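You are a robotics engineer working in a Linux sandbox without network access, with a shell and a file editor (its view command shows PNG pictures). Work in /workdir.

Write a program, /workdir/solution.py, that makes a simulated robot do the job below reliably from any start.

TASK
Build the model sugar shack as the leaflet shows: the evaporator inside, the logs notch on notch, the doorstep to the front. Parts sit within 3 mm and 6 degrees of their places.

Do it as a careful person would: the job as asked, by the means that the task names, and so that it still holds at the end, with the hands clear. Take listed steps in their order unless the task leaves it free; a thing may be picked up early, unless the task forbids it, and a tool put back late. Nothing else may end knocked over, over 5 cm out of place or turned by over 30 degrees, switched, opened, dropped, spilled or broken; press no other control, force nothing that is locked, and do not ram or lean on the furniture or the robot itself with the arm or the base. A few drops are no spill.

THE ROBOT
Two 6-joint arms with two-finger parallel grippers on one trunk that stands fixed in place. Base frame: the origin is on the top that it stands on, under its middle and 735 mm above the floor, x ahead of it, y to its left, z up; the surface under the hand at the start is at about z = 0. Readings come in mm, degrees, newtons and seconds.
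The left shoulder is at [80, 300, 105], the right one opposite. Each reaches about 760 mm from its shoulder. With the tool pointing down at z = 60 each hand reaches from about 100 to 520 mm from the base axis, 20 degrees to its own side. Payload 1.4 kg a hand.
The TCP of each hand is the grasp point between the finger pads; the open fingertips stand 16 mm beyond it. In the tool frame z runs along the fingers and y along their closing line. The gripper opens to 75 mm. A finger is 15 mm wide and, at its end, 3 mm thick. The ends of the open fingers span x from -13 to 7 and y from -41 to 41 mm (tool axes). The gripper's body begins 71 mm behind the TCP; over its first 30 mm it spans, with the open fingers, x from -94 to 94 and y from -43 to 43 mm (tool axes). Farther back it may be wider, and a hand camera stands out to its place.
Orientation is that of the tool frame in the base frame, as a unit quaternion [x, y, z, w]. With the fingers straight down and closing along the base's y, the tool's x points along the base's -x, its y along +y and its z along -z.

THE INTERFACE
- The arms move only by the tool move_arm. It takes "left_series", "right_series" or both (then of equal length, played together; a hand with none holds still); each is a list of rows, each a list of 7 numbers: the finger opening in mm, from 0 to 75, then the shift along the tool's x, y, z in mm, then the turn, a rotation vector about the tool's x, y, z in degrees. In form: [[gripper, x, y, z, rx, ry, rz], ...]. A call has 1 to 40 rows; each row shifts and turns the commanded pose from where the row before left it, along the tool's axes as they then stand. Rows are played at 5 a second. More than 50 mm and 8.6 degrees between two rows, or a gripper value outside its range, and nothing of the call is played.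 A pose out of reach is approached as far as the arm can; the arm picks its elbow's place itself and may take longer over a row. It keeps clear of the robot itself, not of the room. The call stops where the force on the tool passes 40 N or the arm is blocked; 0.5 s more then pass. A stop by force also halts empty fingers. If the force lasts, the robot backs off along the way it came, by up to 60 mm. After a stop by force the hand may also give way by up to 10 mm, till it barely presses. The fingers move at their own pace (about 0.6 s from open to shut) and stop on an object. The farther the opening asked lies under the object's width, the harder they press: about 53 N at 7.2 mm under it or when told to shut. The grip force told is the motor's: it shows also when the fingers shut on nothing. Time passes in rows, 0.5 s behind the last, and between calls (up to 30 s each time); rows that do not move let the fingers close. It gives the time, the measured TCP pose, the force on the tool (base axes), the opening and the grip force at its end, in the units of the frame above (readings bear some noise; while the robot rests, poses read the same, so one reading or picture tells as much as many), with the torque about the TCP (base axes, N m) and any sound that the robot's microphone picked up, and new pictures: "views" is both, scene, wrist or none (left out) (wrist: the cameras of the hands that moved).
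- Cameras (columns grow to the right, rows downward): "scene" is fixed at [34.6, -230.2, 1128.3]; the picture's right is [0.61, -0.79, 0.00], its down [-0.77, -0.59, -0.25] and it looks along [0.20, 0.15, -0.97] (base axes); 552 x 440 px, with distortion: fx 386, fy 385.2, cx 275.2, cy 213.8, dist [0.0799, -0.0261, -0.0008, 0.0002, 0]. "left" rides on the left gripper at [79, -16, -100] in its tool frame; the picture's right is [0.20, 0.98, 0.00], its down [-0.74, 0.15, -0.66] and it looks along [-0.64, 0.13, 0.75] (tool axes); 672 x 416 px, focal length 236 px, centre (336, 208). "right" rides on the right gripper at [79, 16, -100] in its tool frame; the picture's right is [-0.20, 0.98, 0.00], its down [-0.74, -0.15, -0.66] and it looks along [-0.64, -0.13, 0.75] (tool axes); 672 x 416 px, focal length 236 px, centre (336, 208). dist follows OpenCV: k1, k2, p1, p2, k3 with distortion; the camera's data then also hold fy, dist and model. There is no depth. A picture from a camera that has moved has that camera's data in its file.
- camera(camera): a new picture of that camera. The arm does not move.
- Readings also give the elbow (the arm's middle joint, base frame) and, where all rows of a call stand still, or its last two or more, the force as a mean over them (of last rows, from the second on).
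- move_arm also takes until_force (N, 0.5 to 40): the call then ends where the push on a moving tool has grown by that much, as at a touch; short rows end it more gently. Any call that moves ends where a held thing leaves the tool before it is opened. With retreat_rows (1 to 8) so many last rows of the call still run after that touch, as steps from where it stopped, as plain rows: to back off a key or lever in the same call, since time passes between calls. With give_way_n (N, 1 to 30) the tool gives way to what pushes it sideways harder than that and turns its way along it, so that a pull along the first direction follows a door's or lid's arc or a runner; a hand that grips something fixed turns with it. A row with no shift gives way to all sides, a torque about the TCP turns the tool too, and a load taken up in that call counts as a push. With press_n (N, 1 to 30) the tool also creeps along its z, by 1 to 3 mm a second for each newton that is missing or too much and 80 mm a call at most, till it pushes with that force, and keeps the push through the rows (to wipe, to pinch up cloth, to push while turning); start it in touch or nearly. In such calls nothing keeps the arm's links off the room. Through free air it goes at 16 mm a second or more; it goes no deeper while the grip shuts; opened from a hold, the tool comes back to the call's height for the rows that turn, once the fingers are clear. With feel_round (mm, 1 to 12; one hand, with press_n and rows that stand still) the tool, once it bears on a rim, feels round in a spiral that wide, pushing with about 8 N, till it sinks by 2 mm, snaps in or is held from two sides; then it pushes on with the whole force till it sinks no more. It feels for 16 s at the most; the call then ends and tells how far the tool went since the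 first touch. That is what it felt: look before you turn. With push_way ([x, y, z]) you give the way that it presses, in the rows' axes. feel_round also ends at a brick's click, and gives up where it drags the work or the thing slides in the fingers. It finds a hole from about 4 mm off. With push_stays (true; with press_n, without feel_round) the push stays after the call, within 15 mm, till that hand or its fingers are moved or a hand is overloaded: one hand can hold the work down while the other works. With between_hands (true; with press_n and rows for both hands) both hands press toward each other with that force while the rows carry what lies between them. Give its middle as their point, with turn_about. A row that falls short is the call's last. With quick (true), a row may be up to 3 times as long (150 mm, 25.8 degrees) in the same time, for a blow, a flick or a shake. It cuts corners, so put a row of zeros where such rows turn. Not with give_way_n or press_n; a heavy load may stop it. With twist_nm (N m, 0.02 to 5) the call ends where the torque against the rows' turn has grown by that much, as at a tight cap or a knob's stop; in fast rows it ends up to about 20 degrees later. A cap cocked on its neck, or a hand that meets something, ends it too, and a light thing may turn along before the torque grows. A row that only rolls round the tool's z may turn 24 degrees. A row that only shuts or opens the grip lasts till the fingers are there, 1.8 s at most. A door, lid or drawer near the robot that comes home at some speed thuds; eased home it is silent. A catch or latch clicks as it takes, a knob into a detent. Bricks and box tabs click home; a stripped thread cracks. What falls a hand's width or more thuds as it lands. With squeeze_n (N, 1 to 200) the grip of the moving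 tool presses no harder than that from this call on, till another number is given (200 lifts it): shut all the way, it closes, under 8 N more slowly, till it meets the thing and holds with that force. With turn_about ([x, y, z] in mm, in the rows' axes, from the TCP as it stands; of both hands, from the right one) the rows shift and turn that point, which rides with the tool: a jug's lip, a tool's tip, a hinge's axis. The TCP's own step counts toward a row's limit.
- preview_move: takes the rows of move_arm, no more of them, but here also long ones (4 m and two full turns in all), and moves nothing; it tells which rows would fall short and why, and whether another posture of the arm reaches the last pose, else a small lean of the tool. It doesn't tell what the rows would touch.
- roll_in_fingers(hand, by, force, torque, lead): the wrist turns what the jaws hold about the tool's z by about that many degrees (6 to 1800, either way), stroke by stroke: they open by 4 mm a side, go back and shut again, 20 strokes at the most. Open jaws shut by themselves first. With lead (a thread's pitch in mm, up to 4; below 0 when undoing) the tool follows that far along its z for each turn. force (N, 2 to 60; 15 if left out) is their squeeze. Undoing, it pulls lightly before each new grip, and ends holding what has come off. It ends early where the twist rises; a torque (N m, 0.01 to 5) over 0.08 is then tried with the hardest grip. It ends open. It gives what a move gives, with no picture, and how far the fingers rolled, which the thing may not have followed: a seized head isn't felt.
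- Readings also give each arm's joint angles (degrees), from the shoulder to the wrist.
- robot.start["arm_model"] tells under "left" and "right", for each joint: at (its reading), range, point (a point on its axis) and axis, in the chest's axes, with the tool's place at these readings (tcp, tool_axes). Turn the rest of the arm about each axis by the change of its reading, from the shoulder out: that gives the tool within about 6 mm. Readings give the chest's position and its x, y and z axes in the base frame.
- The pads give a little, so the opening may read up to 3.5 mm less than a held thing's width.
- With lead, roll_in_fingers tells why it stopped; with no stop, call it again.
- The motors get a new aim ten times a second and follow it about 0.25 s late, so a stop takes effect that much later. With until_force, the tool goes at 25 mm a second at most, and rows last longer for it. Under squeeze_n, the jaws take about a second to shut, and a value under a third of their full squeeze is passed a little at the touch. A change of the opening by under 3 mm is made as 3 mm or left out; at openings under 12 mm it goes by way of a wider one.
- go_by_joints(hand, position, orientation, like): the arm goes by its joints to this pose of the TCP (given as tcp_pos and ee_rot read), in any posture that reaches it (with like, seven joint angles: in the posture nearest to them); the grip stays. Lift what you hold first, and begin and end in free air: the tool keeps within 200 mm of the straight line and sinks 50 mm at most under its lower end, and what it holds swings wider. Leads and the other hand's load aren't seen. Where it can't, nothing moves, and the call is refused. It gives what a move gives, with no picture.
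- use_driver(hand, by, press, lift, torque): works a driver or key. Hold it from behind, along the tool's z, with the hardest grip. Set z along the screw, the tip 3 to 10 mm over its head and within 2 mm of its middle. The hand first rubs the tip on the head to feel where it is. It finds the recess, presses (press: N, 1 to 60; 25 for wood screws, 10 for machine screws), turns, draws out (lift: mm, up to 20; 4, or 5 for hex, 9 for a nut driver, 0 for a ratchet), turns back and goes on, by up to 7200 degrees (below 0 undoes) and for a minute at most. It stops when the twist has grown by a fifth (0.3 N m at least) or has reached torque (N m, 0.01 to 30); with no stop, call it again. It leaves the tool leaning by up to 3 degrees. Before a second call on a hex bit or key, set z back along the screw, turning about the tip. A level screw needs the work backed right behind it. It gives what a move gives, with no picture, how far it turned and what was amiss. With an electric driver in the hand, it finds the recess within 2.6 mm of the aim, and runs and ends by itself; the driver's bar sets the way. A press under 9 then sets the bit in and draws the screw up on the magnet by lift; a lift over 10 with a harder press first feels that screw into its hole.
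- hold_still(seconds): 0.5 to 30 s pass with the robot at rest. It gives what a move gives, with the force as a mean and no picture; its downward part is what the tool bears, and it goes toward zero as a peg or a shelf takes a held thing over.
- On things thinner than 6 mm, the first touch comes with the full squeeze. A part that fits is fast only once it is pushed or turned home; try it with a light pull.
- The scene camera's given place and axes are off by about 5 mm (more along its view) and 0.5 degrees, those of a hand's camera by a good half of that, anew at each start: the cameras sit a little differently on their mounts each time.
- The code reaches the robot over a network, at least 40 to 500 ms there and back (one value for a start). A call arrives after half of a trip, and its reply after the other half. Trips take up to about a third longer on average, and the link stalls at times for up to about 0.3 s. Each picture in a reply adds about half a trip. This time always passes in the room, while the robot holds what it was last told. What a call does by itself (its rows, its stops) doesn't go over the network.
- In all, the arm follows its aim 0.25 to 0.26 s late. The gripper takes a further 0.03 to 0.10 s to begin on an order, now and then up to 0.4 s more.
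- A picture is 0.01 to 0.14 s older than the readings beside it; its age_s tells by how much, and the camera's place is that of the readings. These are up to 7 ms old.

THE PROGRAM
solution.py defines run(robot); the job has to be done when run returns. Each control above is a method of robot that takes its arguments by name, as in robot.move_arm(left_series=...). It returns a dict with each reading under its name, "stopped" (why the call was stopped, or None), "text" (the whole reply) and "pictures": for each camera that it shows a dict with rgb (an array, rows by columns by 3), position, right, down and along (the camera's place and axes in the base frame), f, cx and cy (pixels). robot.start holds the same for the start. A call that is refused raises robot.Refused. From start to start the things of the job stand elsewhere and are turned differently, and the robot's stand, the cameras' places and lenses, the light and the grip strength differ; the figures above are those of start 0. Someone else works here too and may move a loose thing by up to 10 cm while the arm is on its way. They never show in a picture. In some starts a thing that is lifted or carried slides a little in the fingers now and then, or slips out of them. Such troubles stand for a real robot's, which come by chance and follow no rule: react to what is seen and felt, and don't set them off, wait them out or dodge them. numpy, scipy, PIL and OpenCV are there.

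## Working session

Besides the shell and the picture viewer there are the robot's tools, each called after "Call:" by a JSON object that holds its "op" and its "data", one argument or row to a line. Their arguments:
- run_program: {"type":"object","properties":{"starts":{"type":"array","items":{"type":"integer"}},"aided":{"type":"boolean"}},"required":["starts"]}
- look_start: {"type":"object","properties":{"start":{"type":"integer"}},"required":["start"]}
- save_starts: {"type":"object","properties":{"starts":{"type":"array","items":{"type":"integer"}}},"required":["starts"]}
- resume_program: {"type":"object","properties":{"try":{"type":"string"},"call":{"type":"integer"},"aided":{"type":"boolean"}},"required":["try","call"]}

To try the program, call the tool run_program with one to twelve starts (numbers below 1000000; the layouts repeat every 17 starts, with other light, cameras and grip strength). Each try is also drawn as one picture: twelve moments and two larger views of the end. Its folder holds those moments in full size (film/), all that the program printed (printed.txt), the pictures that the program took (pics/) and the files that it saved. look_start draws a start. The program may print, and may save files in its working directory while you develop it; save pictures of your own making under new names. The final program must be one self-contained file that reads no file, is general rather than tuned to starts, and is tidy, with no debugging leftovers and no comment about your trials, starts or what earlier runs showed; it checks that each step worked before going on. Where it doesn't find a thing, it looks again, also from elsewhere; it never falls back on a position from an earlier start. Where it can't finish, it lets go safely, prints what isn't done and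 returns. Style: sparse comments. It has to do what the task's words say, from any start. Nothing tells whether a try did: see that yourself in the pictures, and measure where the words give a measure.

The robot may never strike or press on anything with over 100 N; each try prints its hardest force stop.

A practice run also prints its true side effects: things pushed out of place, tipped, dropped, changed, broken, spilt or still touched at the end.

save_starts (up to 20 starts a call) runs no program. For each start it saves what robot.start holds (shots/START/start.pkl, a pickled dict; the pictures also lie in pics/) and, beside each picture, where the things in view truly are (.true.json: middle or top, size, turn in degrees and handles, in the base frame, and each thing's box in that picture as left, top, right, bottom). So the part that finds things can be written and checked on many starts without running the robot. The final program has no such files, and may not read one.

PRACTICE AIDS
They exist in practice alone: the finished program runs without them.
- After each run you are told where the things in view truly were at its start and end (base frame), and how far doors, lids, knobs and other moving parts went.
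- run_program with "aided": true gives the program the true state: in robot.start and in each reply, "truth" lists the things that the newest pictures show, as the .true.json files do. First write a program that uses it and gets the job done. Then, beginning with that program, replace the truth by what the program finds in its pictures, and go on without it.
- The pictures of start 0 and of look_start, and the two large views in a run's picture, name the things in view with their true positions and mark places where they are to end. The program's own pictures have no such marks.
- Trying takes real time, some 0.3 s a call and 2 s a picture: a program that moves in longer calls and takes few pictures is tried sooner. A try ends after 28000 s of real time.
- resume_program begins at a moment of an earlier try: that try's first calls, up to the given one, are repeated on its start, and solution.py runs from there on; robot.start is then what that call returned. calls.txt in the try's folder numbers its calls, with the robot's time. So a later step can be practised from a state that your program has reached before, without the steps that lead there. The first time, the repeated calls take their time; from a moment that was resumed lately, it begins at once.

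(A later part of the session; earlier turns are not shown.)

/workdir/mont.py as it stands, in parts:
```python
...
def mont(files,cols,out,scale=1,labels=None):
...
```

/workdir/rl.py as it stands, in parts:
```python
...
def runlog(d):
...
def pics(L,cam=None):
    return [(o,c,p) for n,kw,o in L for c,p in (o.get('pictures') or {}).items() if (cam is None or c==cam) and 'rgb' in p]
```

```bash
cd /workdir && ls && ls runs && cat src/a_geom.py && cat src/c_vision.py
```

```text
T5.txt
__pycache__
base004.pkl
cal.py
col0.py
dev.py
geo.py
kin.py
mock.py
mont.py
pics
rl.py
runs
shots
solution.py
src
start0
t1.py
t2.py
t3.py
view
002_start1
003_start10
004_start10
005_start5
006_start5
import itertools

import cv2
import numpy as np
from scipy.spatial import ConvexHull
from scipy.spatial.transform import Rotation

# ---------------------------------------------------------------- poses (4 x 4, mm, degrees)

X, Y, Z = np.eye(3)


def pose(place=(0, 0, 0), axes=np.eye(3)):
    T = np.eye(4)
    T[:3, :3], T[:3, 3] = axes, place
    return T


def turn(axis, degrees):
    return pose(axes=Rotation.from_rotvec(np.asarray(axis, float) * degrees, degrees=True).as_matrix())


def inv(T):
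    return pose(-T[:3, :3].T @ T[:3, 3], T[:3, :3].T)


def carry(T, points):
    return np.asarray(points, float) @ T[:3, :3].T + T[:3, 3]


def twist_pose(v):
    return pose(v[:3], Rotation.from_rotvec(v[3:]).as_matrix())


def pose_twist(T):
    return np.r_[T[:3, 3], Rotation.from_matrix(T[:3, :3]).as_rotvec()]


def adjoint(T):
    A = np.zeros((6, 6))
    A[:3, :3] = A[3:, 3:] = T[:3, :3]
    A[:3, 3:] = np.cross(T[:3, 3], T[:3, :3].T).T
    return A


def gap(A, B):
    """Distance and angle between two poses."""
    v = pose_twist(inv(A) @ B)
    return np.linalg.norm(v[:3]), np.degrees(np.linalg.norm(v[3:]))


def blend(A, B, share):
    return A @ twist_pose(pose_twist(inv(A) @ B) * share)


def heading(T):
    return np.degrees(np.arctan2(T[1, 0], T[0, 0]))


def spread(mm, degrees):
    """Covariance of a pose from its standard deviations."""
    return np.diag(np.r_[np.broadcast_to(mm, 3), np.radians(np.broadcast_to(degrees, 3))] ** 2)


# ---------------------------------------------------------------- shapes

def box(x, y, z):
    spans = [s if isinstance(s, tuple) else (-s, s) for s in (x, y, z)]
    return np.array(list(itertools.product(*spans)), float)


def prism(outline, x):
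    return np.array([(end, y, z) for end in (x if isinstance(x, tuple) else (-x, x)) for y, z in outline], float)


def ring(radius, z, sides=16, centre=(0, 0)):
    a = (np.arange(sides) + .5) * 2 * np.pi / sides
    return np.c_[centre[0] + radius * np.cos(a), centre[1] + radius * np.sin(a), np.full(sides, z)]


def rim(x, y, z):
    return np.array([(x[0], y[0], z), (x[1], y[0], z), (x[1], y[1], z), (x[0], y[1], z)], float)


class Shape:
    """A union of convex solids (corner points, material), with outlines drawn on upward faces."""

    def __init__(self, solids, outlines=()):
        self.solids = [np.asarray(points, float) for points, _ in solids]
        self.corners = np.vstack(self.solids + list(outlines))
        planes, self.first, self.face_material, self.faces, edges, sides = [], [], [], [], [], []
        offset = 0
        for points, (_, material) in zip(self.solids, solids):
            equations = ConvexHull(points).equations
            equations = equations[np.unique(equations.round(4) + 0., axis=0, return_index=True)[1]]
            on = np.abs(points @ equations[:, :3].T + equations[:, 3]) < 1e-3
            for a, b in itertools.combinations(range(len(equations)), 2):
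                shared = np.flatnonzero(on[:, a] & on[:, b])
                if len(shared) == 2:
                    edges.append(shared + offset)
                    sides.append((equations[a, :3], equations[b, :3]))
            self.first.append(len(planes))
            planes += list(equations)
            self.face_material += [MATERIALS.index(material)] * len(equations)
            offset += len(points)
        solid_edges = len(edges)
        for outline in outlines:
            edges += [(offset + i, offset + (i + 1) % len(outline)) for i in range(len(outline))]
            sides += [(Z, Z)] * len(outline)
            offset += len(outline)
        self.planes, self.edges, self.sides = np.array(planes), np.array(edges), np.array(sides)
        self.face_material = np.array(self.face_material)
        self.drawn = np.arange(len(edges)) >= solid_edges
        self.sharp = self.drawn | ((self.sides[:, 0] * self.sides[:, 1]).sum(1) < .72)
        self.low, self.high = self.corners.min(0), self.corners.max(0)

    def cast(self, origin, rays):
        """Depth and face of each ray's first hit (inf for a miss)."""
        slope = rays @ self.planes[:, :3].T
        slope[slope == 0] = 1e-12
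        t = -(self.planes[:, :3] @ origin + self.planes[:, 3]) / slope
        entering = np.where(slope < 0, t, -np.inf)
        enter = np.maximum.reduceat(entering, self.first, axis=1)
        leave = np.minimum.reduceat(np.where(slope > 0, t, np.inf), self.first, axis=1)
        depth = np.where((enter < leave) & (enter > 0), enter, np.inf).min(1)
        return depth, (entering == depth[:, None]).argmax(1)

    def distance(self, points):
        """How far points are outside the shape (a lower bound; below zero inside)."""
        heights = points @ self.planes[:, :3].T + self.planes[:, 3]
        return np.maximum.reduceat(heights, self.first, axis=1).min(1)
# ---------------------------------------------------------------- pictures

class View:
    """A picture with its optics. Poses handed to it are in the camera's frame."""

    def __init__(self, picture):
        self.rgb = np.asarray(picture['rgb'], np.float32)
        self.height, self.width = self.rgb.shape[:2]
        self.focal = np.array([picture['f'], picture.get('fy', picture['f'])], float)
        self.centre = np.array([picture['cx'], picture['cy']], float) - PIXEL_SHIFT
        axes = np.array([picture['right'], picture['down'], picture['along']], float).T
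        self.camera = pose(picture['position'], Rotation.from_matrix(axes).as_matrix())
        if picture.get('dist') is not None:
            K = np.array([[self.focal[0], 0, self.centre[0]], [0, self.focal[1], self.centre[1]], [0, 0, 1]])
            self.rgb = cv2.undistort(self.rgb, K, np.array(picture['dist'], float))
        self.belief = material_beliefs(self.rgb)

    def project(self, points):
        return points[..., :2] / np.maximum(points[..., 2:], 1) * self.focal + self.centre

    def rays(self, pixels):
        return np.c_[(pixels - self.centre) / self.focal, np.ones(len(pixels))]

    def inside(self, pixels, margin=0):
        return ((pixels >= margin) & (pixels <= np.array([self.width, self.height]) - 1 - margin)).all(-1)

    def cast(self, bodies, pixels):
        """Depth, body, material and normal seen at the pixels."""
        rays = self.rays(pixels)
        depth, body = np.full(len(rays), np.inf), np.full(len(rays), -1)
        material, normal = np.full(len(rays), -1), np.zeros((len(rays), 3))
        for i, (shape, T) in enumerate(bodies):
            corners = carry(T, shape.corners)
            if corners[:, 2].max() < 5:
                continue
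            outline = self.project(corners)
            near = np.flatnonzero(((pixels >= outline.min(0)) & (pixels <= outline.max(0))).all(1))
            if len(near):
                t, face = shape.cast(inv(T)[:3, 3], rays[near] @ T[:3, :3])
                closer = t < depth[near]
                near, face = near[closer], face[closer]
                depth[near], body[near] = t[closer], i
                material[near], normal[near] = shape.face_material[face], shape.planes[face, :3] @ T[:3, :3].T
        return depth, body, material, normal

    def edge_points(self, bodies, hiders, spacing):
        """Points on the bodies' visible edges, with their outward normals and the materials on both sides."""
        found = []
        for i, (shape, T) in enumerate(bodies):
            ends = carry(T, shape.corners)[shape.edges]
            facing = (shape.sides @ T[:3, :3].T * ends[:, :1]).sum(2) < 0
            use = (facing[:, 0] != facing[:, 1]) | (facing[:, 0] & shape.sharp)
            use = np.flatnonzero(use & (ends[:, :, 2].min(1) > 10))
            run = np.diff(self.project(ends[use]), axis=1)[:, 0]
            length = np.linalg.norm(run, axis=1) + 1e-9
            count = np.where(length > 1.5, np.clip(np.round(length / spacing), 1, 150), 0).astype(int)
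            k = np.repeat(np.arange(len(use)), count)
            share = (np.arange(len(k)) - (np.cumsum(count) - count)[k] + .5) / count[k]
            a, b = ends[use[k], 0], ends[use[k], 1]
            share = share * a[:, 2] / (share * a[:, 2] + (1 - share) * b[:, 2])
            found.append(np.c_[a + (b - a) * share[:, None], (run / length[:, None])[k, ::-1] * (1, -1),
                               np.minimum(length / np.maximum(count, 1) / spacing, 1)[k], shape.drawn[use[k]],
                               np.full(len(k), i), use[k], share])
        found = np.vstack(found)
        found = found[self.inside(self.project(found[:, :3]), 3)]
        points, normals, drawn = found[:, :3], found[:, 3:5], found[:, 6] > 0
        pixels = self.project(points)
        seen = self.cast(list(bodies) + list(hiders), np.vstack([pixels - .4 * normals, pixels + .4 * normals]))
        depth, body, material, normal = (np.stack(np.split(a, 2)) for a in seen)
        miss = np.abs(depth - points[:, 2])
        own = (body == found[:, 7]) & (miss < 1 + .02 * points[:, 2])
        flip = own[1] & (~own[0] | (miss[1] < miss[0]))
        normals = np.where(flip[:, None], -normals, normals)
        inner, outer = np.where(flip, material[::-1], material)
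        beyond = np.where(flip, depth[0], depth[1]) - points[:, 2]
        differs = (inner != outer) | ((normal[0] * normal[1]).sum(1) < .72) | (beyond > 2 + .02 * points[:, 2])
        keep = own.any(0) & (differs | drawn) & (beyond > -1 - .02 * points[:, 2])
        return dict(points=points[keep], pixels=pixels[keep], normals=normals[keep], weight=found[keep, 5],
                    inner=inner[keep], outer=outer[keep], origin=found[keep, 7:])

    def edge_scores(self, edges, reach):
        """How much each place along the edge points' normals looks like that edge, in half-pixel steps."""
        steps = np.arange(-reach - 4, reach + 4.1, .5)
        grid = edges['pixels'][:, None] + edges['normals'][:, None] * steps[:, None]
        along = edges['normals'][:, None, ::-1] * (1.2, -1.2)
        colour = sum(cv2.remap(self.rgb, np.float32(grid + k * along), None, cv2.INTER_LINEAR,
                               borderMode=cv2.BORDER_REPLICATE) for k in (-1, 0, 1)) / 3
        contrast = np.linalg.norm(colour[:, 10:-6] - colour[:, 6:-10], axis=2)
        strength = contrast / (contrast + 6 + .12 * colour[:, 8:-8].mean(2))
        u = np.clip(np.rint(grid[..., 0]), 0, self.width - 1).astype(int)
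        v = np.clip(np.rint(grid[..., 1]), 0, self.height - 1).astype(int)
        total = np.cumsum(self.belief[v, u, edges['inner'][:, None]], axis=1)
        drop = ((total[:, 7:-9] - total[:, 1:-15]) - (total[:, 14:-2] - total[:, 8:-8])) / 6
        distinct = ~ALIKE[edges['inner'], edges['outer']]
        agreement = np.where(distinct[:, None], np.clip(.15 + drop, .02, 1), .45)
        return strength * agreement * self.inside(grid[:, 8:-8], 1), contrast

    def fit(self, bodies, frame, prior, hiders=(), spacing=5, search=True, seed=0, widths=(2.5, 1.6, 1.1, .8)):
        """Move bodies, given relative to a frame, as one onto their edges in the picture.

        The prior is the covariance of the frame's error along its own axes."""
        rng = np.random.default_rng(seed)
        start, stiffness = frame, np.linalg.inv(prior)
        fit = None
        for width in (None,) * (2 * search) + widths:
            edges = self.edge_points([(shape, frame @ T) for shape, T in bodies], hiders, spacing)
            if len(edges['points']) < 8:
                return None
            p, n, weight = edges['points'], edges['normals'] * self.focal, edges['weight']
            pull = np.c_[n, -(n * p[:, :2]).sum(1) / p[:, 2]] / p[:, 2:] @ frame[:3, :3]
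            J = np.c_[pull, np.cross(carry(inv(frame), p), pull)]
            moved = pose_twist(inv(start) @ frame)
            if width is None:
                wander = np.sqrt(((J @ prior) * J).sum(1))
                reach = int(np.clip(2.5 * np.percentile(wander, 80), 4, 45 if frame is start else 8))
                scores, _ = self.edge_scores(edges, reach)
                frame = frame @ twist_pose(best_shift(scores * weight[:, None], J, moved, stiffness, reach, rng))
                continue
            reach = int(2.5 * width + 1.5)
            scores, contrast = self.edge_scores(edges, reach)
            steps = np.arange(-reach, reach + .1, .5)
            peak = (contrast[:, 1:-1] >= contrast[:, :-2]) & (contrast[:, 1:-1] >= contrast[:, 2:])
            k = 1 + (scores[:, 1:-1] * peak * np.exp(-.5 * (steps[1:-1] / (1.5 * width)) ** 2)).argmax(1)
            rows = np.arange(len(k))
            a, b, c = (contrast[rows, k + i] for i in (-1, 0, 1))
            offset = steps[k] + np.clip(.25 * (c - a) / np.maximum(2 * b - a - c, 1e-6), -.25, .25)
            quality = scores[rows, k] * peak[rows, k - 1]
            shift = np.zeros(6)
            for _ in range(4):
                close = np.clip(1 - ((offset - J @ shift) / (2.5 * width)) ** 2, 0, 1) ** 2
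                w = weight * quality * close / EDGE_NOISE ** 2
                information = (J.T * w) @ J
                shift = np.linalg.solve(information + stiffness, (J.T * w) @ offset - stiffness @ moved)
            frame = frame @ twist_pose(shift)
            matched = (np.abs(offset - J @ shift) < 1.2) & (quality > .08)
            fit = dict(frame=frame, information=information, edges=edges, offset=offset, w=w, matched=matched,
                       count=weight.sum(), match=weight @ matched / weight.sum(),
                       score=weight @ (quality * close) / weight.sum())
        return fit


def best_shift(scores, J, moved, stiffness, reach, rng):
    """Search the pose shift under which most edge points land on edges, narrowing a cloud of guesses."""
    mean = np.zeros(6)
    cloud = np.linalg.inv(stiffness + (J.T @ J) / len(J) / reach ** 2 * 2)
    pick = np.arange(0, len(J), 1 + len(J) // 160)
    scores, J = np.float32(scores[pick]), J[pick]
    for _ in range(7):
        blur = max(1, round(1.2 * np.sqrt(((J @ cloud) * J).sum(1).mean())))
        smooth = cv2.blur(cv2.dilate(scores, np.ones((1, blur))), (blur | 1, 1))
        smooth[:, [0, -1]] = smooth.mean(1, keepdims=True)
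        guesses = mean + rng.standard_normal((700, 6)) @ np.linalg.cholesky(cloud).T
        k = np.clip(np.rint(2 * (guesses @ J.T + reach)), 0, scores.shape[1] - 1).astype(int)
        total = guesses + moved
        merit = smooth[np.arange(len(J)), k].mean(1) - .003 * ((total @ stiffness) * total).sum(1)
        best = guesses[np.argsort(-merit)[:35]]
        mean, cloud = best.mean(0), np.cov(best.T) + .12 * cloud
    return mean
```

```bash
cd /workdir && cat kin.py dev.py rl.py col0.py cal.py t3.py mont.py geo.py solution.py
```

```text
import numpy as np
from scipy.spatial.transform import Rotation as Rot
class Kin:
    def __init__(s,m,chest):
        k=[0,1,3,4,5,6]
        s.at=np.array(m['at'])[k]; s.rng=np.array(m['range'])[k]
        s.pt=np.array(m['point'])[k]+chest; s.ax=np.array(m['axis'])[k]
        s.ax/=np.linalg.norm(s.ax,axis=1)[:,None]
        s.tcp=np.array(m['tcp'])+chest; s.R=np.array(m['tool_axes']).T
        u,_,v=np.linalg.svd(s.R); s.R=u@v
    def fk(s,q,full=False):
        R=np.eye(3);t=np.zeros(3);P=[];A=[]
        for i in range(6):
            P.append(R@s.pt[i]+t);A.append(R@s.ax[i])
            r=Rot.from_rotvec(s.ax[i]*np.radians(q[i]-s.at[i])).as_matrix()
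            t=R@(s.pt[i]-r@s.pt[i])+t;R=R@r
        if full: return R@s.tcp+t,R@s.R,np.array(P),np.array(A)
        return R@s.tcp+t,R@s.R
    def ik(s,p,R,q=None):
        q=s.at.copy() if q is None else np.array(q,float)
        for _ in range(60):
            c,C,P,A=s.fk(q,True)
            e=np.r_[p-c,200*Rot.from_matrix(R@C.T).as_rotvec()]
            if np.abs(e).max()<.05:break
            J=np.vstack([np.cross(A,c-P).T,200*A.T])
            d=np.degrees(np.linalg.solve(J.T@J+25*np.eye(6),J.T@e))
            q=q+d*min(1,25/np.abs(d).max())
        return q,np.abs(e).max()
def down(yaw,pitch=0):
    return Rot.from_euler('z',yaw,degrees=True).as_matrix()@Rot.from_euler('y',-pitch,degrees=True).as_matrix()@np.diag([-1.,1,-1])
import os, sys, time, pickle, glob
import numpy as np
from scipy.spatial.transform import Rotation as Rot
from kin import *

class Log:
    def __init__(s,robot):
        s.r=robot; s.start=robot.start; s.Refused=robot.Refused; s.f=open('log.pkl','wb'); s.put('start',{},robot.start)
    def put(s,name,kw,o):
        d=dict(o)
        if 'pictures' in d and d['pictures']:
            d['pictures']={c:{**{k:v for k,v in p.items() if k!='rgb'},'sum':int(p['rgb'].sum())} for c,p in d['pictures'].items()}
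        pickle.dump((name,kw,d),s.f); s.f.flush()
    def __getattr__(s,n):
        def f(**kw):
            o=getattr(s.r,n)(**kw); s.put(n,kw,o); return o
        return f

class Arm:
    def __init__(s,robot,side):
        s.r=robot;s.side=side;s.last=robot.start
        s.k=Kin(robot.start['arm_model'][side],np.array(robot.start['chest position']))
        s.p,s.R=s.read();s.g=75;s.q=s.k.at.copy()
    def read(s):
        return np.array(s.last[s.side+'_tcp_pos']),Rot.from_quat(s.last[s.side+'_ee_rot']).as_matrix()
    def ok(s,p,R):
        q,e=s.k.ik(np.array(p,float),R)
        return q if e<.1 and (q>=s.k.rng[:,0]+2).all() and (q<=s.k.rng[:,1]-2).all() and q[2]>30 else None
    def go(s,p,R,views='none',step=30,hold=1,joint=False,quiet=False,**kw):
        p=np.array(p,float)
        q=s.ok(p,R)
        if q is None:
            print('unreachable',s.side,p,s.k.ik(p,R)); return None
        rv=Rot.from_matrix(s.R.T@R).as_rotvec()
        n=int(max(1,np.ceil(np.linalg.norm(p-s.p)/step),np.ceil(np.degrees(np.linalg.norm(rv))/7)))
        way=[(s.p+(p-s.p)*i/n,s.R@Rot.from_rotvec(rv*i/n).as_matrix()) for i in range(1,n+1)]
        if joint or any(s.ok(*w) is None for w in way[:-1]):
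            n=int(n*1.4)+1
            way=[s.k.fk(s.q+(q-s.q)*i/n) for i in range(1,n)]+[(p,R)]
        rows=[]
        for a,A in way:
            rows.append([s.g,*(s.R.T@(a-s.p)),*np.degrees(Rot.from_matrix(s.R.T@A).as_rotvec())]);s.p,s.R=a,A
        rows+=[[s.g,0,0,0,0,0,0]]*hold
        s.q=q
        s.last=s.r.move_arm(**{s.side+'_series':[[float(x) for x in r] for r in rows]},views=views,**kw)
        a,A=s.read()
        if not quiet: print(s.side[0],s.last['time_s'],p.round(1),'err',(a-p).round(1),np.degrees(Rot.from_matrix(A@R.T).as_rotvec()).round(1),'F',s.last[s.side+'_force'],s.last['stopped'],'dq',(np.array(s.last[s.side+'_joint angles'])[[0,1,3,4,5,6]]-q).round(1))
        return s.last
    def look(s,at,dist,az,el,off=15,roll=0,views='wrist'):
        "camera at dist from the point; az: heading of view; el: view angle from the vertical; off: angle from tool z"
        d=np.array([np.sin(np.radians(el))*np.cos(np.radians(az)),np.sin(np.radians(el))*np.sin(np.radians(az)),-np.cos(np.radians(el))])
        R=down(az,el-off)@Rot.from_euler('z',roll,degrees=True).as_matrix()
        p=np.array(at)-dist*d-R@np.array([79,-16 if s.side=='left' else 16,-100])
        return p,R

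def hand_pts(side,g=75):
    P=[]
    for sg in (-1,1):
        for z in np.linspace(16,-71,9):
            t=(16-z)/87
            for x in (-8-15*t,7+15*t):
                for y in (g/2,g/2+3+30*t): P.append([x,sg*y,z])
    for x in (-30,0,30):
        for y in np.linspace(-70,70,7):
            for z in (-71,-100): P.append([x,y,z])
    for z in (-130,-160,-190,-220):
        for a in range(8): P.append([40*np.cos(a*np.pi/4),40*np.sin(a*np.pi/4),z])
    c=np.array([79,-16 if side=='left' else 16,-100])
    for d in np.array(np.meshgrid([-1,1],[-1,1],[-1,1])).reshape(3,-1).T: P.append(c+15*d)
    return np.array(P,float)
def clear(A,p,R,obs):
    W=hand_pts(A.side,A.g)@R.T+p
    m=W[:,2].min()
    for x,y,r,h in obs:
        d=np.maximum(np.hypot(W[:,0]-x,W[:,1]-y)-r,W[:,2]-h); m=min(m,d.min())
    return m
def high(A,p,R,z=235):
    az=np.degrees(np.arctan2(p[1]-A.k.pt[0][1],p[0]-60));r=np.clip(np.hypot(p[1]-A.k.pt[0][1],p[0]-60),280,480)
    return np.array([60+r*np.cos(np.radians(az)),A.k.pt[0][1]+r*np.sin(np.radians(az)),z]),down(az,45)
def path_clear(A,a,b,obs):
    rv=Rot.from_matrix(a[1].T@b[1]).as_rotvec()
    W=[(a[0]+(b[0]-a[0])*t,a[1]@Rot.from_rotvec(rv*t).as_matrix()) for t in np.linspace(0,1,12)]
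    if any(A.ok(*w) is None for w in W): return -1
    return min(clear(A,*w,obs) for w in W)
import pickle,glob,cv2,numpy as np,os
def runlog(d):
    if not os.path.exists(d): d=glob.glob(f'/workdir/runs/{d}*')[0]
    f=open(d+'/log.pkl','rb');out=[]
    while True:
        try: out.append(pickle.load(f))
        except EOFError: break
    files={}
    for x in sorted(glob.glob(d+'/pics/*.png')):
        im=cv2.imread(x)[:,:,::-1].copy(); files[int(im.sum())]=(x,im)
    for n,kw,o in out:
        for c,p in (o.get('pictures') or {}).items():
            if p['sum'] in files: p['file'],p['rgb']=files[p['sum']]
    return out
def pics(L,cam=None):
    return [(o,c,p) for n,kw,o in L for c,p in (o.get('pictures') or {}).items() if (cam is None or c==cam) and 'rgb' in p]
MATERIALS=['table','short','long','green','red','blue','yellow','grey','dark','white','steel']
COL=np.array([[.27,.52,.045,.10],[.52,.58,.09,.16],[.52,.22,.13,.10],[-.28,.42,.1,.13],[1.0,.1,.25,.1],[-.35,-.45,.2,.2],[.30,1.25,.08,.25],[.09,.18,.05,.08],[.08,.11,.07,.08],[.1,.15,.04,.07],[.1,.15,.1,.2]])
LUM=np.array([[4.6,.5],[4.2,.5],[3.8,.5],[4.4,.5],[3.7,.5],[3.9,.5],[4.6,.4],[4.4,.35],[3.5,.35],[5,.3],[4.5,1]])
ALIKE=np.eye(12,dtype=bool)
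for i in (7,8,9,10):
    for j in (7,8,9,10): ALIKE[i,j]=True
ALIKE[10,:]=True
PIXEL_SHIFT=.5;EDGE_NOISE=1.
def material_beliefs(rgb):
    l=np.log(cv2.GaussianBlur(rgb,(0,0),.7)+6);a=l[...,0]-l[...,1];b=l[...,1]-l[...,2]
    p=np.stack([np.exp(-.5*(((a-c[0])/c[2])**2+((b-c[1])/c[3])**2+((l[...,1]-m[0])/m[1])**2))/c[2]/c[3]/m[1] for c,m in zip(COL,LUM)],-1)
    return np.float32(p/(p.sum(-1,keepdims=True)+.3))
exec(open('/workdir/src/a_geom.py').read());exec(open('/workdir/col0.py').read());exec(open('/workdir/src/c_vision.py').read())
from rl import *
from mont import *
def logsolids(half,nc,nw,mat,floor=4.5,sill=False,nh=7.8):
    sec=ring(9/np.cos(np.pi/12),0,12)[:,:2]
    neck=[(s*y,t*z) for s in(-1,1) for t in (-1,1) for y,z in ((9,2.4),(nh,floor))]
    if sill:
        sec=[p for p in sec if p[1]>0]+[(9,0),(-9,0)];sec=[p for p in sec]
        neck=[p for p in neck if p[1]>0]+[(9,0),(-9,0)]
    S=[(prism(sec,nc-nw),mat)]
    for s in (-1,1): S+=[(prism(sec,(s*(nc+nw),s*half)),mat),(prism(neck,(s*(nc-nw),s*(nc+nw))),mat)]
    return S
def base_geo(P):
    S=[(box(112,74,(0,P['h'])),'green')]
    for s in (-1,1): S+=[(p+[P['sx'],s*P['sy']+P['oy'],P['h']],m) for p,m in logsolids(P['sl'],P['nc'],P['nw'],'long',P['nf'],True)]
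    h=P['h']
    O=[rim((P['ex0'],P['ex1']),(P['ey0'],P['ey1']),h),rim((P['dx0'],P['dx1']),(P['dy0'],P['dy1']),h),rim((P['cx0'],P['cx1']),(P['cy0'],P['cy1']),h),ring(P['br'],h,16,(P['bx'],P['by']))]
    return S,O
PB=dict(h=22,sx=4,sy=34,oy=0,sl=75,nc=54,nw=10,nf=4.3,ex0=-25,ex1=33,ey0=-13,ey1=13,dx0=-20,dx1=12,dy0=-65,dy1=-45,cx0=75,cx1=101,cy0=-13,cy1=13,br=14,bx=-88,by=0)
def truthpose(t): return pose([*t['centre'][:2],0 if 'log' not in t['name'] else 9])@turn(Z,t['yaw'])
def draw(v,fits,s=2,im=None,bodies=None,hid=()):
    if im is None: im=cv2.resize(v.rgb[:,:,::-1].astype(np.uint8),None,fx=s,fy=s,interpolation=cv2.INTER_CUBIC)
    def dot(p,c): cv2.circle(im,tuple(np.int32(((p+.5)*s-.5)*16)),int(8*s/2+2),c,-1,cv2.LINE_AA,4)
    for f in fits:
        if f is None: continue
        for p,m in zip(f['edges']['pixels'],f['matched']): dot(p,(255,255,0) if m else (255,0,255))
    if bodies:
        for p in v.edge_points(bodies,hid,3)['pixels']: dot(p,(255,255,255))
    return im
def mkshape(g):
    return Shape(*g) if isinstance(g,tuple) else Shape(g)
def corners(g):
    S,O=g if isinstance(g,tuple) else (g,[])
    return np.vstack([p for p,m in S]+list(O))
def refine(geo,P,items,fixed=(),sched=(3,3,2,1.5,1,.8,.8),sig=3,verbose=True):
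    "items: dicts v, F (frame), prior, hid, st (per picture settings)"
    keys=[k for k in P if k not in fixed];P=dict(P)
    for it,wd in enumerate(sched):
        H=np.eye(len(keys))/sig**2;g=np.zeros(len(keys));res=[]
        for I in items:
            G=(lambda Q:geo(Q,**I['st'])) if 'st' in I else geo
            S=mkshape(G(P));C=corners(G(P))
            dC=np.array([(corners(G({**P,k:P[k]+.01}))-C)/.01 for k in keys])
            v=I['v'];f=v.fit([(S,np.eye(4))],I['F'],I['prior'],I.get('hid',()),spacing=3,search=False,widths=(wd,wd))
            I['fit']=f
            if f is None: continue
            I['F']=F=f['frame'];e=f['edges'];p=e['points'];n=e['normals']*v.focal
            pull=np.c_[n,-(n*p[:,:2]).sum(1)/p[:,2]]/p[:,2:]@F[:3,:3]
            J=np.c_[pull,np.cross(carry(inv(F),p),pull)]
            ed=S.edges[e['origin'][:,1].astype(int)];t=e['origin'][:,2][None,:,None]
            K=((dC[:,ed[:,0]]*(1-t)+dC[:,ed[:,1]]*t)*pull).sum(2).T
            w=f['w'];A=(J.T*w)@J+np.linalg.inv(I['prior']);Bm=(J.T*w)@K
            H+=(K.T*w)@K-Bm.T@np.linalg.solve(A,Bm);g+=(K.T*w)@f['offset']-Bm.T@np.linalg.solve(A,(J.T*w)@f['offset'])
            res.append((f['match'],np.sqrt(w@f['offset']**2/w.sum())))
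        d=np.linalg.solve(H,g)
        for k,x in zip(keys,d): P[k]+=x
        if verbose: print(wd,np.mean(res,0).round(3),np.abs(d).max().round(2))
    sd=np.sqrt(np.diag(np.linalg.inv(H)))
    print(', '.join('%s=%.2f(%.2f)'%(k,P[k],s) for k,s in zip(keys,sd)))
    return P
def first(v,S,T,mm=8,deg=3,extra=None,hid=()):
    F=inv(v.camera)@T;A=adjoint(inv(F));pr=A@spread(mm,deg)@A.T
    if extra is not None: pr=pr+extra
    f=v.fit([(S,np.eye(4))],F,pr,hid,spacing=3)
    return dict(v=v,F=f['frame'] if f else F,prior=pr,fit=f,hid=hid)
from cal import *
from kin import Kin
from scipy.optimize import least_squares
P,D,T=pickle.load(open('base004.pkl','rb'));L=runlog('004');st=L[0][2]
np.set_printoptions(precision=2,suppress=True,linewidth=200)
for side in ('left','right'):
    k=Kin(st['arm_model'][side],np.array(st['chest position']))
    for c,o,F,C,info in D:
        if c!=side: continue
        q=np.array(o[side+'_joint angles'])[[0,1,3,4,5,6]]
        tool=pose(o[side+'_tcp_pos'],Rotation.from_quat(o[side+'_ee_rot']).as_matrix())
        p,R,Pj,A=k.fk(q,True)
        M=inv(tool)@C
        true=T@inv(F)@inv(M)
        e=np.r_[true[:3,3]-tool[:3,3],Rotation.from_matrix(true[:3,:3]@tool[:3,:3].T).as_rotvec()]
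        J=np.vstack([np.cross(A,p-Pj).T,A.T])
        print(side[0],q.round(0),'fk',(p-tool[:3,3]).round(1),'e',(e*[1,1,1,57.3,57.3,57.3]).round(1),'dq',np.degrees(np.linalg.solve(J,e)).round(1),'cmd',)
    print(M)
import cv2,numpy as np,sys
def mont(files,cols,out,scale=1,labels=None):
    ims=[cv2.imread(f) if isinstance(f,str) else f for f in files]
    if scale!=1: ims=[cv2.resize(i,None,fx=scale,fy=scale,interpolation=cv2.INTER_CUBIC if scale>1 else cv2.INTER_AREA) for i in ims]
    h=max(i.shape[0] for i in ims);w=max(i.shape[1] for i in ims)
    rows=(len(ims)+cols-1)//cols
    M=np.zeros((h*rows,w*cols,3),np.uint8)
    for k,i in enumerate(ims):
        i=i.copy()
        if labels: cv2.putText(i,str(labels[k]),(3,14),0,0.5,(0,255,255),1)
        M[k//cols*h:k//cols*h+i.shape[0],k%cols*w:k%cols*w+i.shape[1]]=i
    cv2.imwrite(out,M)
if __name__=='__main__':
    mont(sys.argv[4:],int(sys.argv[2]),sys.argv[1],float(sys.argv[3]),[f.split('/')[-1][:-4] for f in sys.argv[4:]])
def crop(f,x0,y0,x1,y1,s=4,flip=True,gain=1):
    im=cv2.imread(f)
    if flip: im=im[::-1,::-1]
    im=(255*(im/255.)**(1/gain)).astype(np.uint8)
    return cv2.resize(im[y0:y1,x0:x1],None,fx=s,fy=s,interpolation=cv2.INTER_CUBIC)
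import numpy as np, json, pickle, cv2
from scipy.spatial.transform import Rotation as Rot
def load(i): return pickle.load(open(f'shots/{i}/start.pkl','rb'))
def ray(p,u,v):
    K=np.array([[p['f'],0,p['cx']],[0,p.get('fy',p['f']),p['cy']],[0,0,1]])
    n=cv2.undistortPoints(np.array([[[u,v]]],float),K,np.array(p.get('dist',[0,0,0,0,0]),float))[0,0]
    return n[0]*np.array(p['right'])+n[1]*np.array(p['down'])+np.array(p['along'])
def hit(p,u,v,z=0):
    d=ray(p,u,v);o=np.array(p['position']);return o+d*(z-o[2])/d[2]
import sys
sys.path.insert(0,'/workdir')
from dev import *
def run(robot):
    robot=Log(robot)
    L=Arm(robot,'left');R=Arm(robot,'right')
    obs=[(t['centre'][0],t['centre'][1],max(t['size'][:2])*.6,t['size'][2]) for t in robot.start['truth']]
    T={'door':(255,-170,25,60),'evap':(222,-250,30,40),'barrel':(385,-250,18,40),'chim':(385,-420,20,150),'cupola':(488,-297,42,32)}
    T=eval(open('/workdir/T5.txt').read())
    obs+=list(T.values())+[(60,-300,50,130),(60,300,50,130),(0,0,70,400)]+[(640,y,50,260) for y in range(-200,330,40)]
    R.go([396,-296,200],down(0,25));R.go(*high(R,[400,-300],None))
    L.go([396,296,200],down(0,25));L.go(*high(L,[400,300],None))
    def tour(A,at,dist,els,maxn=4):
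        for el,off in els:
            opts=[]
            for az in range(-180,180,15):
                for roll in (0,):
                    w=A.look(at,dist,az,el,off,roll)
                    if A.ok(*w) is None or clear(A,*w,obs)<12: continue
                    h=high(A,w[0],None)
                    m=(w[0]+[0,0,max(20,170-w[0][2])],w[1])
                    if path_clear(A,m,w,obs)<12 or path_clear(A,h,m,obs)<12: continue
                    opts.append((az,h,m,w))
            print(at,el,[o[0] for o in opts])
            if not opts: continue
            for i in sorted(set(np.linspace(0,len(opts)-1,maxn).round().astype(int))):
                az,h,m,w=opts[i]
                if path_clear(A,(A.p,A.R),m,obs)<12: A.go(*h,quiet=True,step=45,hold=0)
                A.go(*m,quiet=True,step=45,hold=0);A.go(*w,'wrist',quiet=True);A.go(*m,quiet=True,hold=0)
            A.go(*h,quiet=True,step=45,hold=0)
    for n,(x,y,r,h) in T.items():
        print(n)
        tour(R,[x,y,h*.45],190 if n=='chim' else 125,[(65,12),(85,15)] if n=='chim' else [(35,5),(62,6)],3 if n in('door','evap') else 2)
    tour(R,[654,-373,15],130,[(45,8),(72,8)],2)
    R.go(*high(R,[400,-200],None))
    R.go([322,-50,230],down(68,60));R.go([322,-50,155],down(68,68))
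    for g,yaw in ((75,-45),(75,0),(20,0),(0,0),(0,-45),(20,-90),(75,-90)):
        L.g=g;L.go([330,60,125],down(yaw,0),hold=3)
        R.go(R.p,R.R,'wrist',quiet=True)
        robot.camera(camera='left')
    R.go([322,-50,230],down(68,60));R.go(*high(R,[400,-200],None))
    L.go(*high(L,[400,300],None))
    R.go(*high(R,[200,-600],None))
    tour(L,[357,249,9],105,[(40,6),(62,6)],2)
    tour(L,[275,445,9],105,[(40,6),(62,6)],2)
    tour(L,[395,40,30],190,[(40,8),(65,8)],2)
    tour(L,[165,-37,20],150,[(40,15),(65,15)],2)
```

```bash
cd /workdir && cat > t4.py <<'E'
from cal import *
L=runlog('006')
ps=pics(L)
for i,(o,c,p) in enumerate(ps): print(i,p['file'].split('/')[-1],np.round(p['position']),np.round(p['along'],2))
print(L[0][2]['truth'])
R=[(i,p) for i,(o,c,p) in enumerate(ps) if c=='right']
for k in range(0,len(R),12):
    mont([p['rgb'][::-1,::-1,::-1].copy() for i,p in R[k:k+12]],3,f'view/r6_{k//12}.png',.9,[i for i,p in R[k:k+12]])
R=[(i,p) for i,(o,c,p) in enumerate(ps) if c=='left']
for k in range(0,len(R),12):
    mont([p['rgb'][::-1,::-1,::-1].copy() for i,p in R[k:k+12]],3,f'view/l6_{k//12}.png',.9,[i for i,p in R[k:k+12]])
E
python t4.py | cut -c1-3000; ls view | grep 6_
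```

```text
0 000_scene.png [-175. -973. 1038.] [ 0.38  0.65 -0.66]
1 000_right.png [ 320. -281.  226.] [ 0.64 -0.12 -0.76]
2 000_left.png [319. 279. 232.] [ 0.64  0.13 -0.76]
3 007_right.png [ 237. -107.  137.] [ 0.57 -0.75 -0.34]
4 011_right.png [ 238. -207.  138.] [ 0.76  0.57 -0.32]
5 015_right.png [ 323. -221.  138.] [-0.34  0.88 -0.34]
6 021_right.png [ 189. -102.   94.] [ 0.79 -0.6   0.1 ]
7 025_right.png [ 191. -211.   93.] [0.92 0.38 0.12]
8 029_right.png [ 315. -266.   93.] [-0.12  0.99  0.11]
9 034_right.png [ 204. -188.  126.] [ 0.36 -0.87 -0.34]
10 038_right.png [ 170. -251.  126.] [ 0.94 -0.13 -0.32]
11 042_right.png [ 221. -321.  128.] [ 0.38  0.86 -0.33]
12 048_right.png [ 163. -172.   82.] [ 0.6  -0.79  0.1 ]
13 051_right.png [ 146. -195.   83.] [ 0.78 -0.61  0.12]
14 056_right.png [ 213. -359.   83.] [0.39 0.92 0.11]
15 061_right.png [ 373. -206.  128.] [ 0.13 -0.93 -0.34]
16 066_right.png [ 372. -348.  128.] [ 0.38  0.86 -0.33]
17 071_right.png [ 298. -221.   83.] [ 0.79 -0.61  0.12]
18 075_right.png [ 314. -355.   83.] [0.79 0.6  0.12]
19 080_right.png [ 322. -244.   93.] [ 0.11 -0.94  0.33]
20 083_right.png [ 206. -524.   93.] [0.87 0.35 0.34]
21 090_right.png [ 472. -259.  116.] [ 0.11 -0.93 -0.34]
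22 094_right.png [ 439. -376.  116.] [ 0.75  0.56 -0.34]
23 099_right.png [ 462. -221.   82.] [ 0.13 -0.99  0.1 ]
24 102_right.png [ 382. -326.   80.] [ 0.98 -0.14  0.12]
25 107_right.png [ 568. -286.   65.] [ 0.59 -0.77  0.25]
26 111_right.png [ 549. -432.   67.] [0.9  0.36 0.26]
27 119_right.png [ 263. -156.  123.] [0.47 0.82 0.32]
28 120_left.png [262. 106. 226.] [ 0.56 -0.35 -0.75]
29 122_right.png [ 262. -156.  123.] [0.47 0.82 0.31]
30 124_left.png [252.  41. 222.] [ 0.64  0.13 -0.76]
31 126_right.png [ 262. -157.  122.] [0.47 0.82 0.31]
32 127_left.png [252.  41. 223.] [ 0.64  0.14 -0.76]
33 129_right.png [ 262. -157.  122.] [0.47 0.82 0.31]
34 130_left.png [252.  41. 223.] [ 0.64  0.14 -0.76]
35 132_right.png [ 262. -156.  122.] [0.47 0.82 0.31]
36 134_left.png [263. 104. 227.] [ 0.56 -0.36 -0.75]
37 136_right.png [ 262. -157.  122.] [0.47 0.82 0.31]
38 137_left.png [315. 137. 223.] [ 0.13 -0.63 -0.76]
39 139_right.png [ 254. -158.  119.] [0.46 0.84 0.29]
40 140_left.png [321. 139. 222.] [ 0.17 -0.63 -0.76]
41 148_left.png [358. 316.  95.] [ 0.14 -0.95 -0.27]
42 151_left.png [342. 181.  95.] [ 0.14  0.95 -0.27]
43 156_left.png [358. 343.  62.] [ 0.13 -0.99  0.1 ]
44 159_left.png [312. 168.  63.] [0.38 0.92 0.11]
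45 164_left.png [230. 494.  95.] [ 0.77 -0.58 -0.26]
46 168_left.png [311. 386.  94.] [-0.58  0.77 -0.27]
47 172_left.png [196. 494.  61.] [ 0.92 -0.38  0.11]
48 176_left.png [302. 356.  62.] [-0.38  0.92  0.1 ]
49 180_left.png [395. 161. 177.] [ 0.14 -0.94 -0.31]
50 184_left.png [290. -21. 174.] [ 0.76  0.58 -0.3 ]
51 188_left.png [440. 204. 113.] [-0.13 -0.98  0.12]
52 191_left.png [245. -47. 116.] [0.79 0.6  0.12]
53 196_left.png [164.  60. 141.] [ 0.14 -0.9  -0.4 ]
54 199_left.png [116.  46. 140.] [ 0.56 -0.72 -0.4 ]
55 204_left.png [261.  59.  89.] [-0.61 -0.79  0.  ]
56 207_left.png [131.  94.  88.] [ 0.37 -0.93  0.02]
[{'name': 'model base', 'centre': [165.0, -37.0, 15.0], 'size': [224.0, 148.0, 31.0], 'yaw': -88.0, 'tilt': 0, 'foot_top_z': [0.0, 31.0]}, {'name': 'short log', 'centre': [261.0, 343.0, 9.0], 'size': [110.0, 18.0, 18.0], 'yaw': 4.0, 'tilt': 0, 'foot_top_z': [0.0, 18.0]}, {'name': 'short log', 'centre': [468.0, 361.0, 9.0], 'size': [110.0, 18.0, 18.0], 'yaw': -6.0, 'tilt': 0, 'foot_top_z': [0.0, 18.0]}, {'name': 'long log', 'centre': [212.0, 228.0, 9.0], 'size': [150.0, 18.0, 18.0], 'yaw': -82.0, 'tilt': 0, 'foot_top_z': [0.0, 18.0]}, {'name': 'long log', 'centre': [277.0, 174.0, 9.0], 'size': [150.0, 18.0, 18.0], 'yaw': -78.0, 'tilt': 0, 'foot_top_z': [0.0, 18.0]}, {'name': 'short log', 'centre': [313.0, 384.0, 9.0], 'size': [110.0, 18.0, 18.0], 'yaw': 3.0, 'tilt': 0, 'foot_top_z': [0.0, 18.0]}, {'name': 'short log', 'centre': [455.0, 414.0, 9.0], 'size': [110.0, 18.0, 18.0], 'yaw': -10.0, 'tilt': 0, 'foot_top_z': [0.0, 18.0]}, {'name': 'long log', 'centre': [357.0, 249.0, 9.0], 'size': [150.0, 18.0, 18.0], 'yaw': -80.0, 'tilt': 0, 'foot_top_z': [0.0, 18.0]}, {'name': 'long log', 'centre': [412.0, 248.0, 9.0], 'size': [150.0, 18.0, 18.0], 'yaw': -90.0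, 'tilt': 0, 'foot_top_z': [0.0, 18.0]}, {'name': 'short log', 'centre': [275.0, 445.0, 9.0], 'size': [110.0, 18.0, 18.0], 'yaw': -23.0, 'tilt': 0, 'foot_top_z': [0.0, 18.0]}, {'name': 'short log', 'centre': [461.0, 466.0, 9.0], 'size': [110.0, 18.0, 18.0], 'yaw': 1.0, 'tilt': 0, 'foot_top_z': [0.0, 18.0]}, {'name': 'long log', 'centre': [469.0, 244.0, 9.0], 'size': [150.0, 18.0, 18.0], 'yaw': -88.0, 'tilt': 0, 'foot_top_z': [0.0, 18.0]}, {'name': 'long log', 'centre': [516.0, 237.0, 9.0], 'size': [150.0, 18.0, 18.0], 'yaw': -91.0, 'tilt': 0, 'foot_top_z': [0.0, 18.0]}, {'name': 'gable', 'centre': [654.0, -373.0, 24.0], 'size': [18.0, 110.0, 49.0], 'yaw': -122.0, 'tilt': 0, 'foot_top_z': [0.0, 49.0]}, {'name': 'gable', 'centre': [132.0, -308.0, 24.0], 'size': [18.0, 110.0, 49.0], 'yaw': 177.0, 'tilt': 0, 'foot_top_z': [0.0, 49.0]}, {'name': 'red roof', 'centre': [395.0, 40.0, 33.0], 'size': [138.0, 128.0, 66.0], 'yaw': -79.0, 'tilt': 0, 'foot_top_z': [0.0, 66.0]}]
l6_0.png
l6_1.png
r6_0.png
r6_1.png
r6_2.png
```

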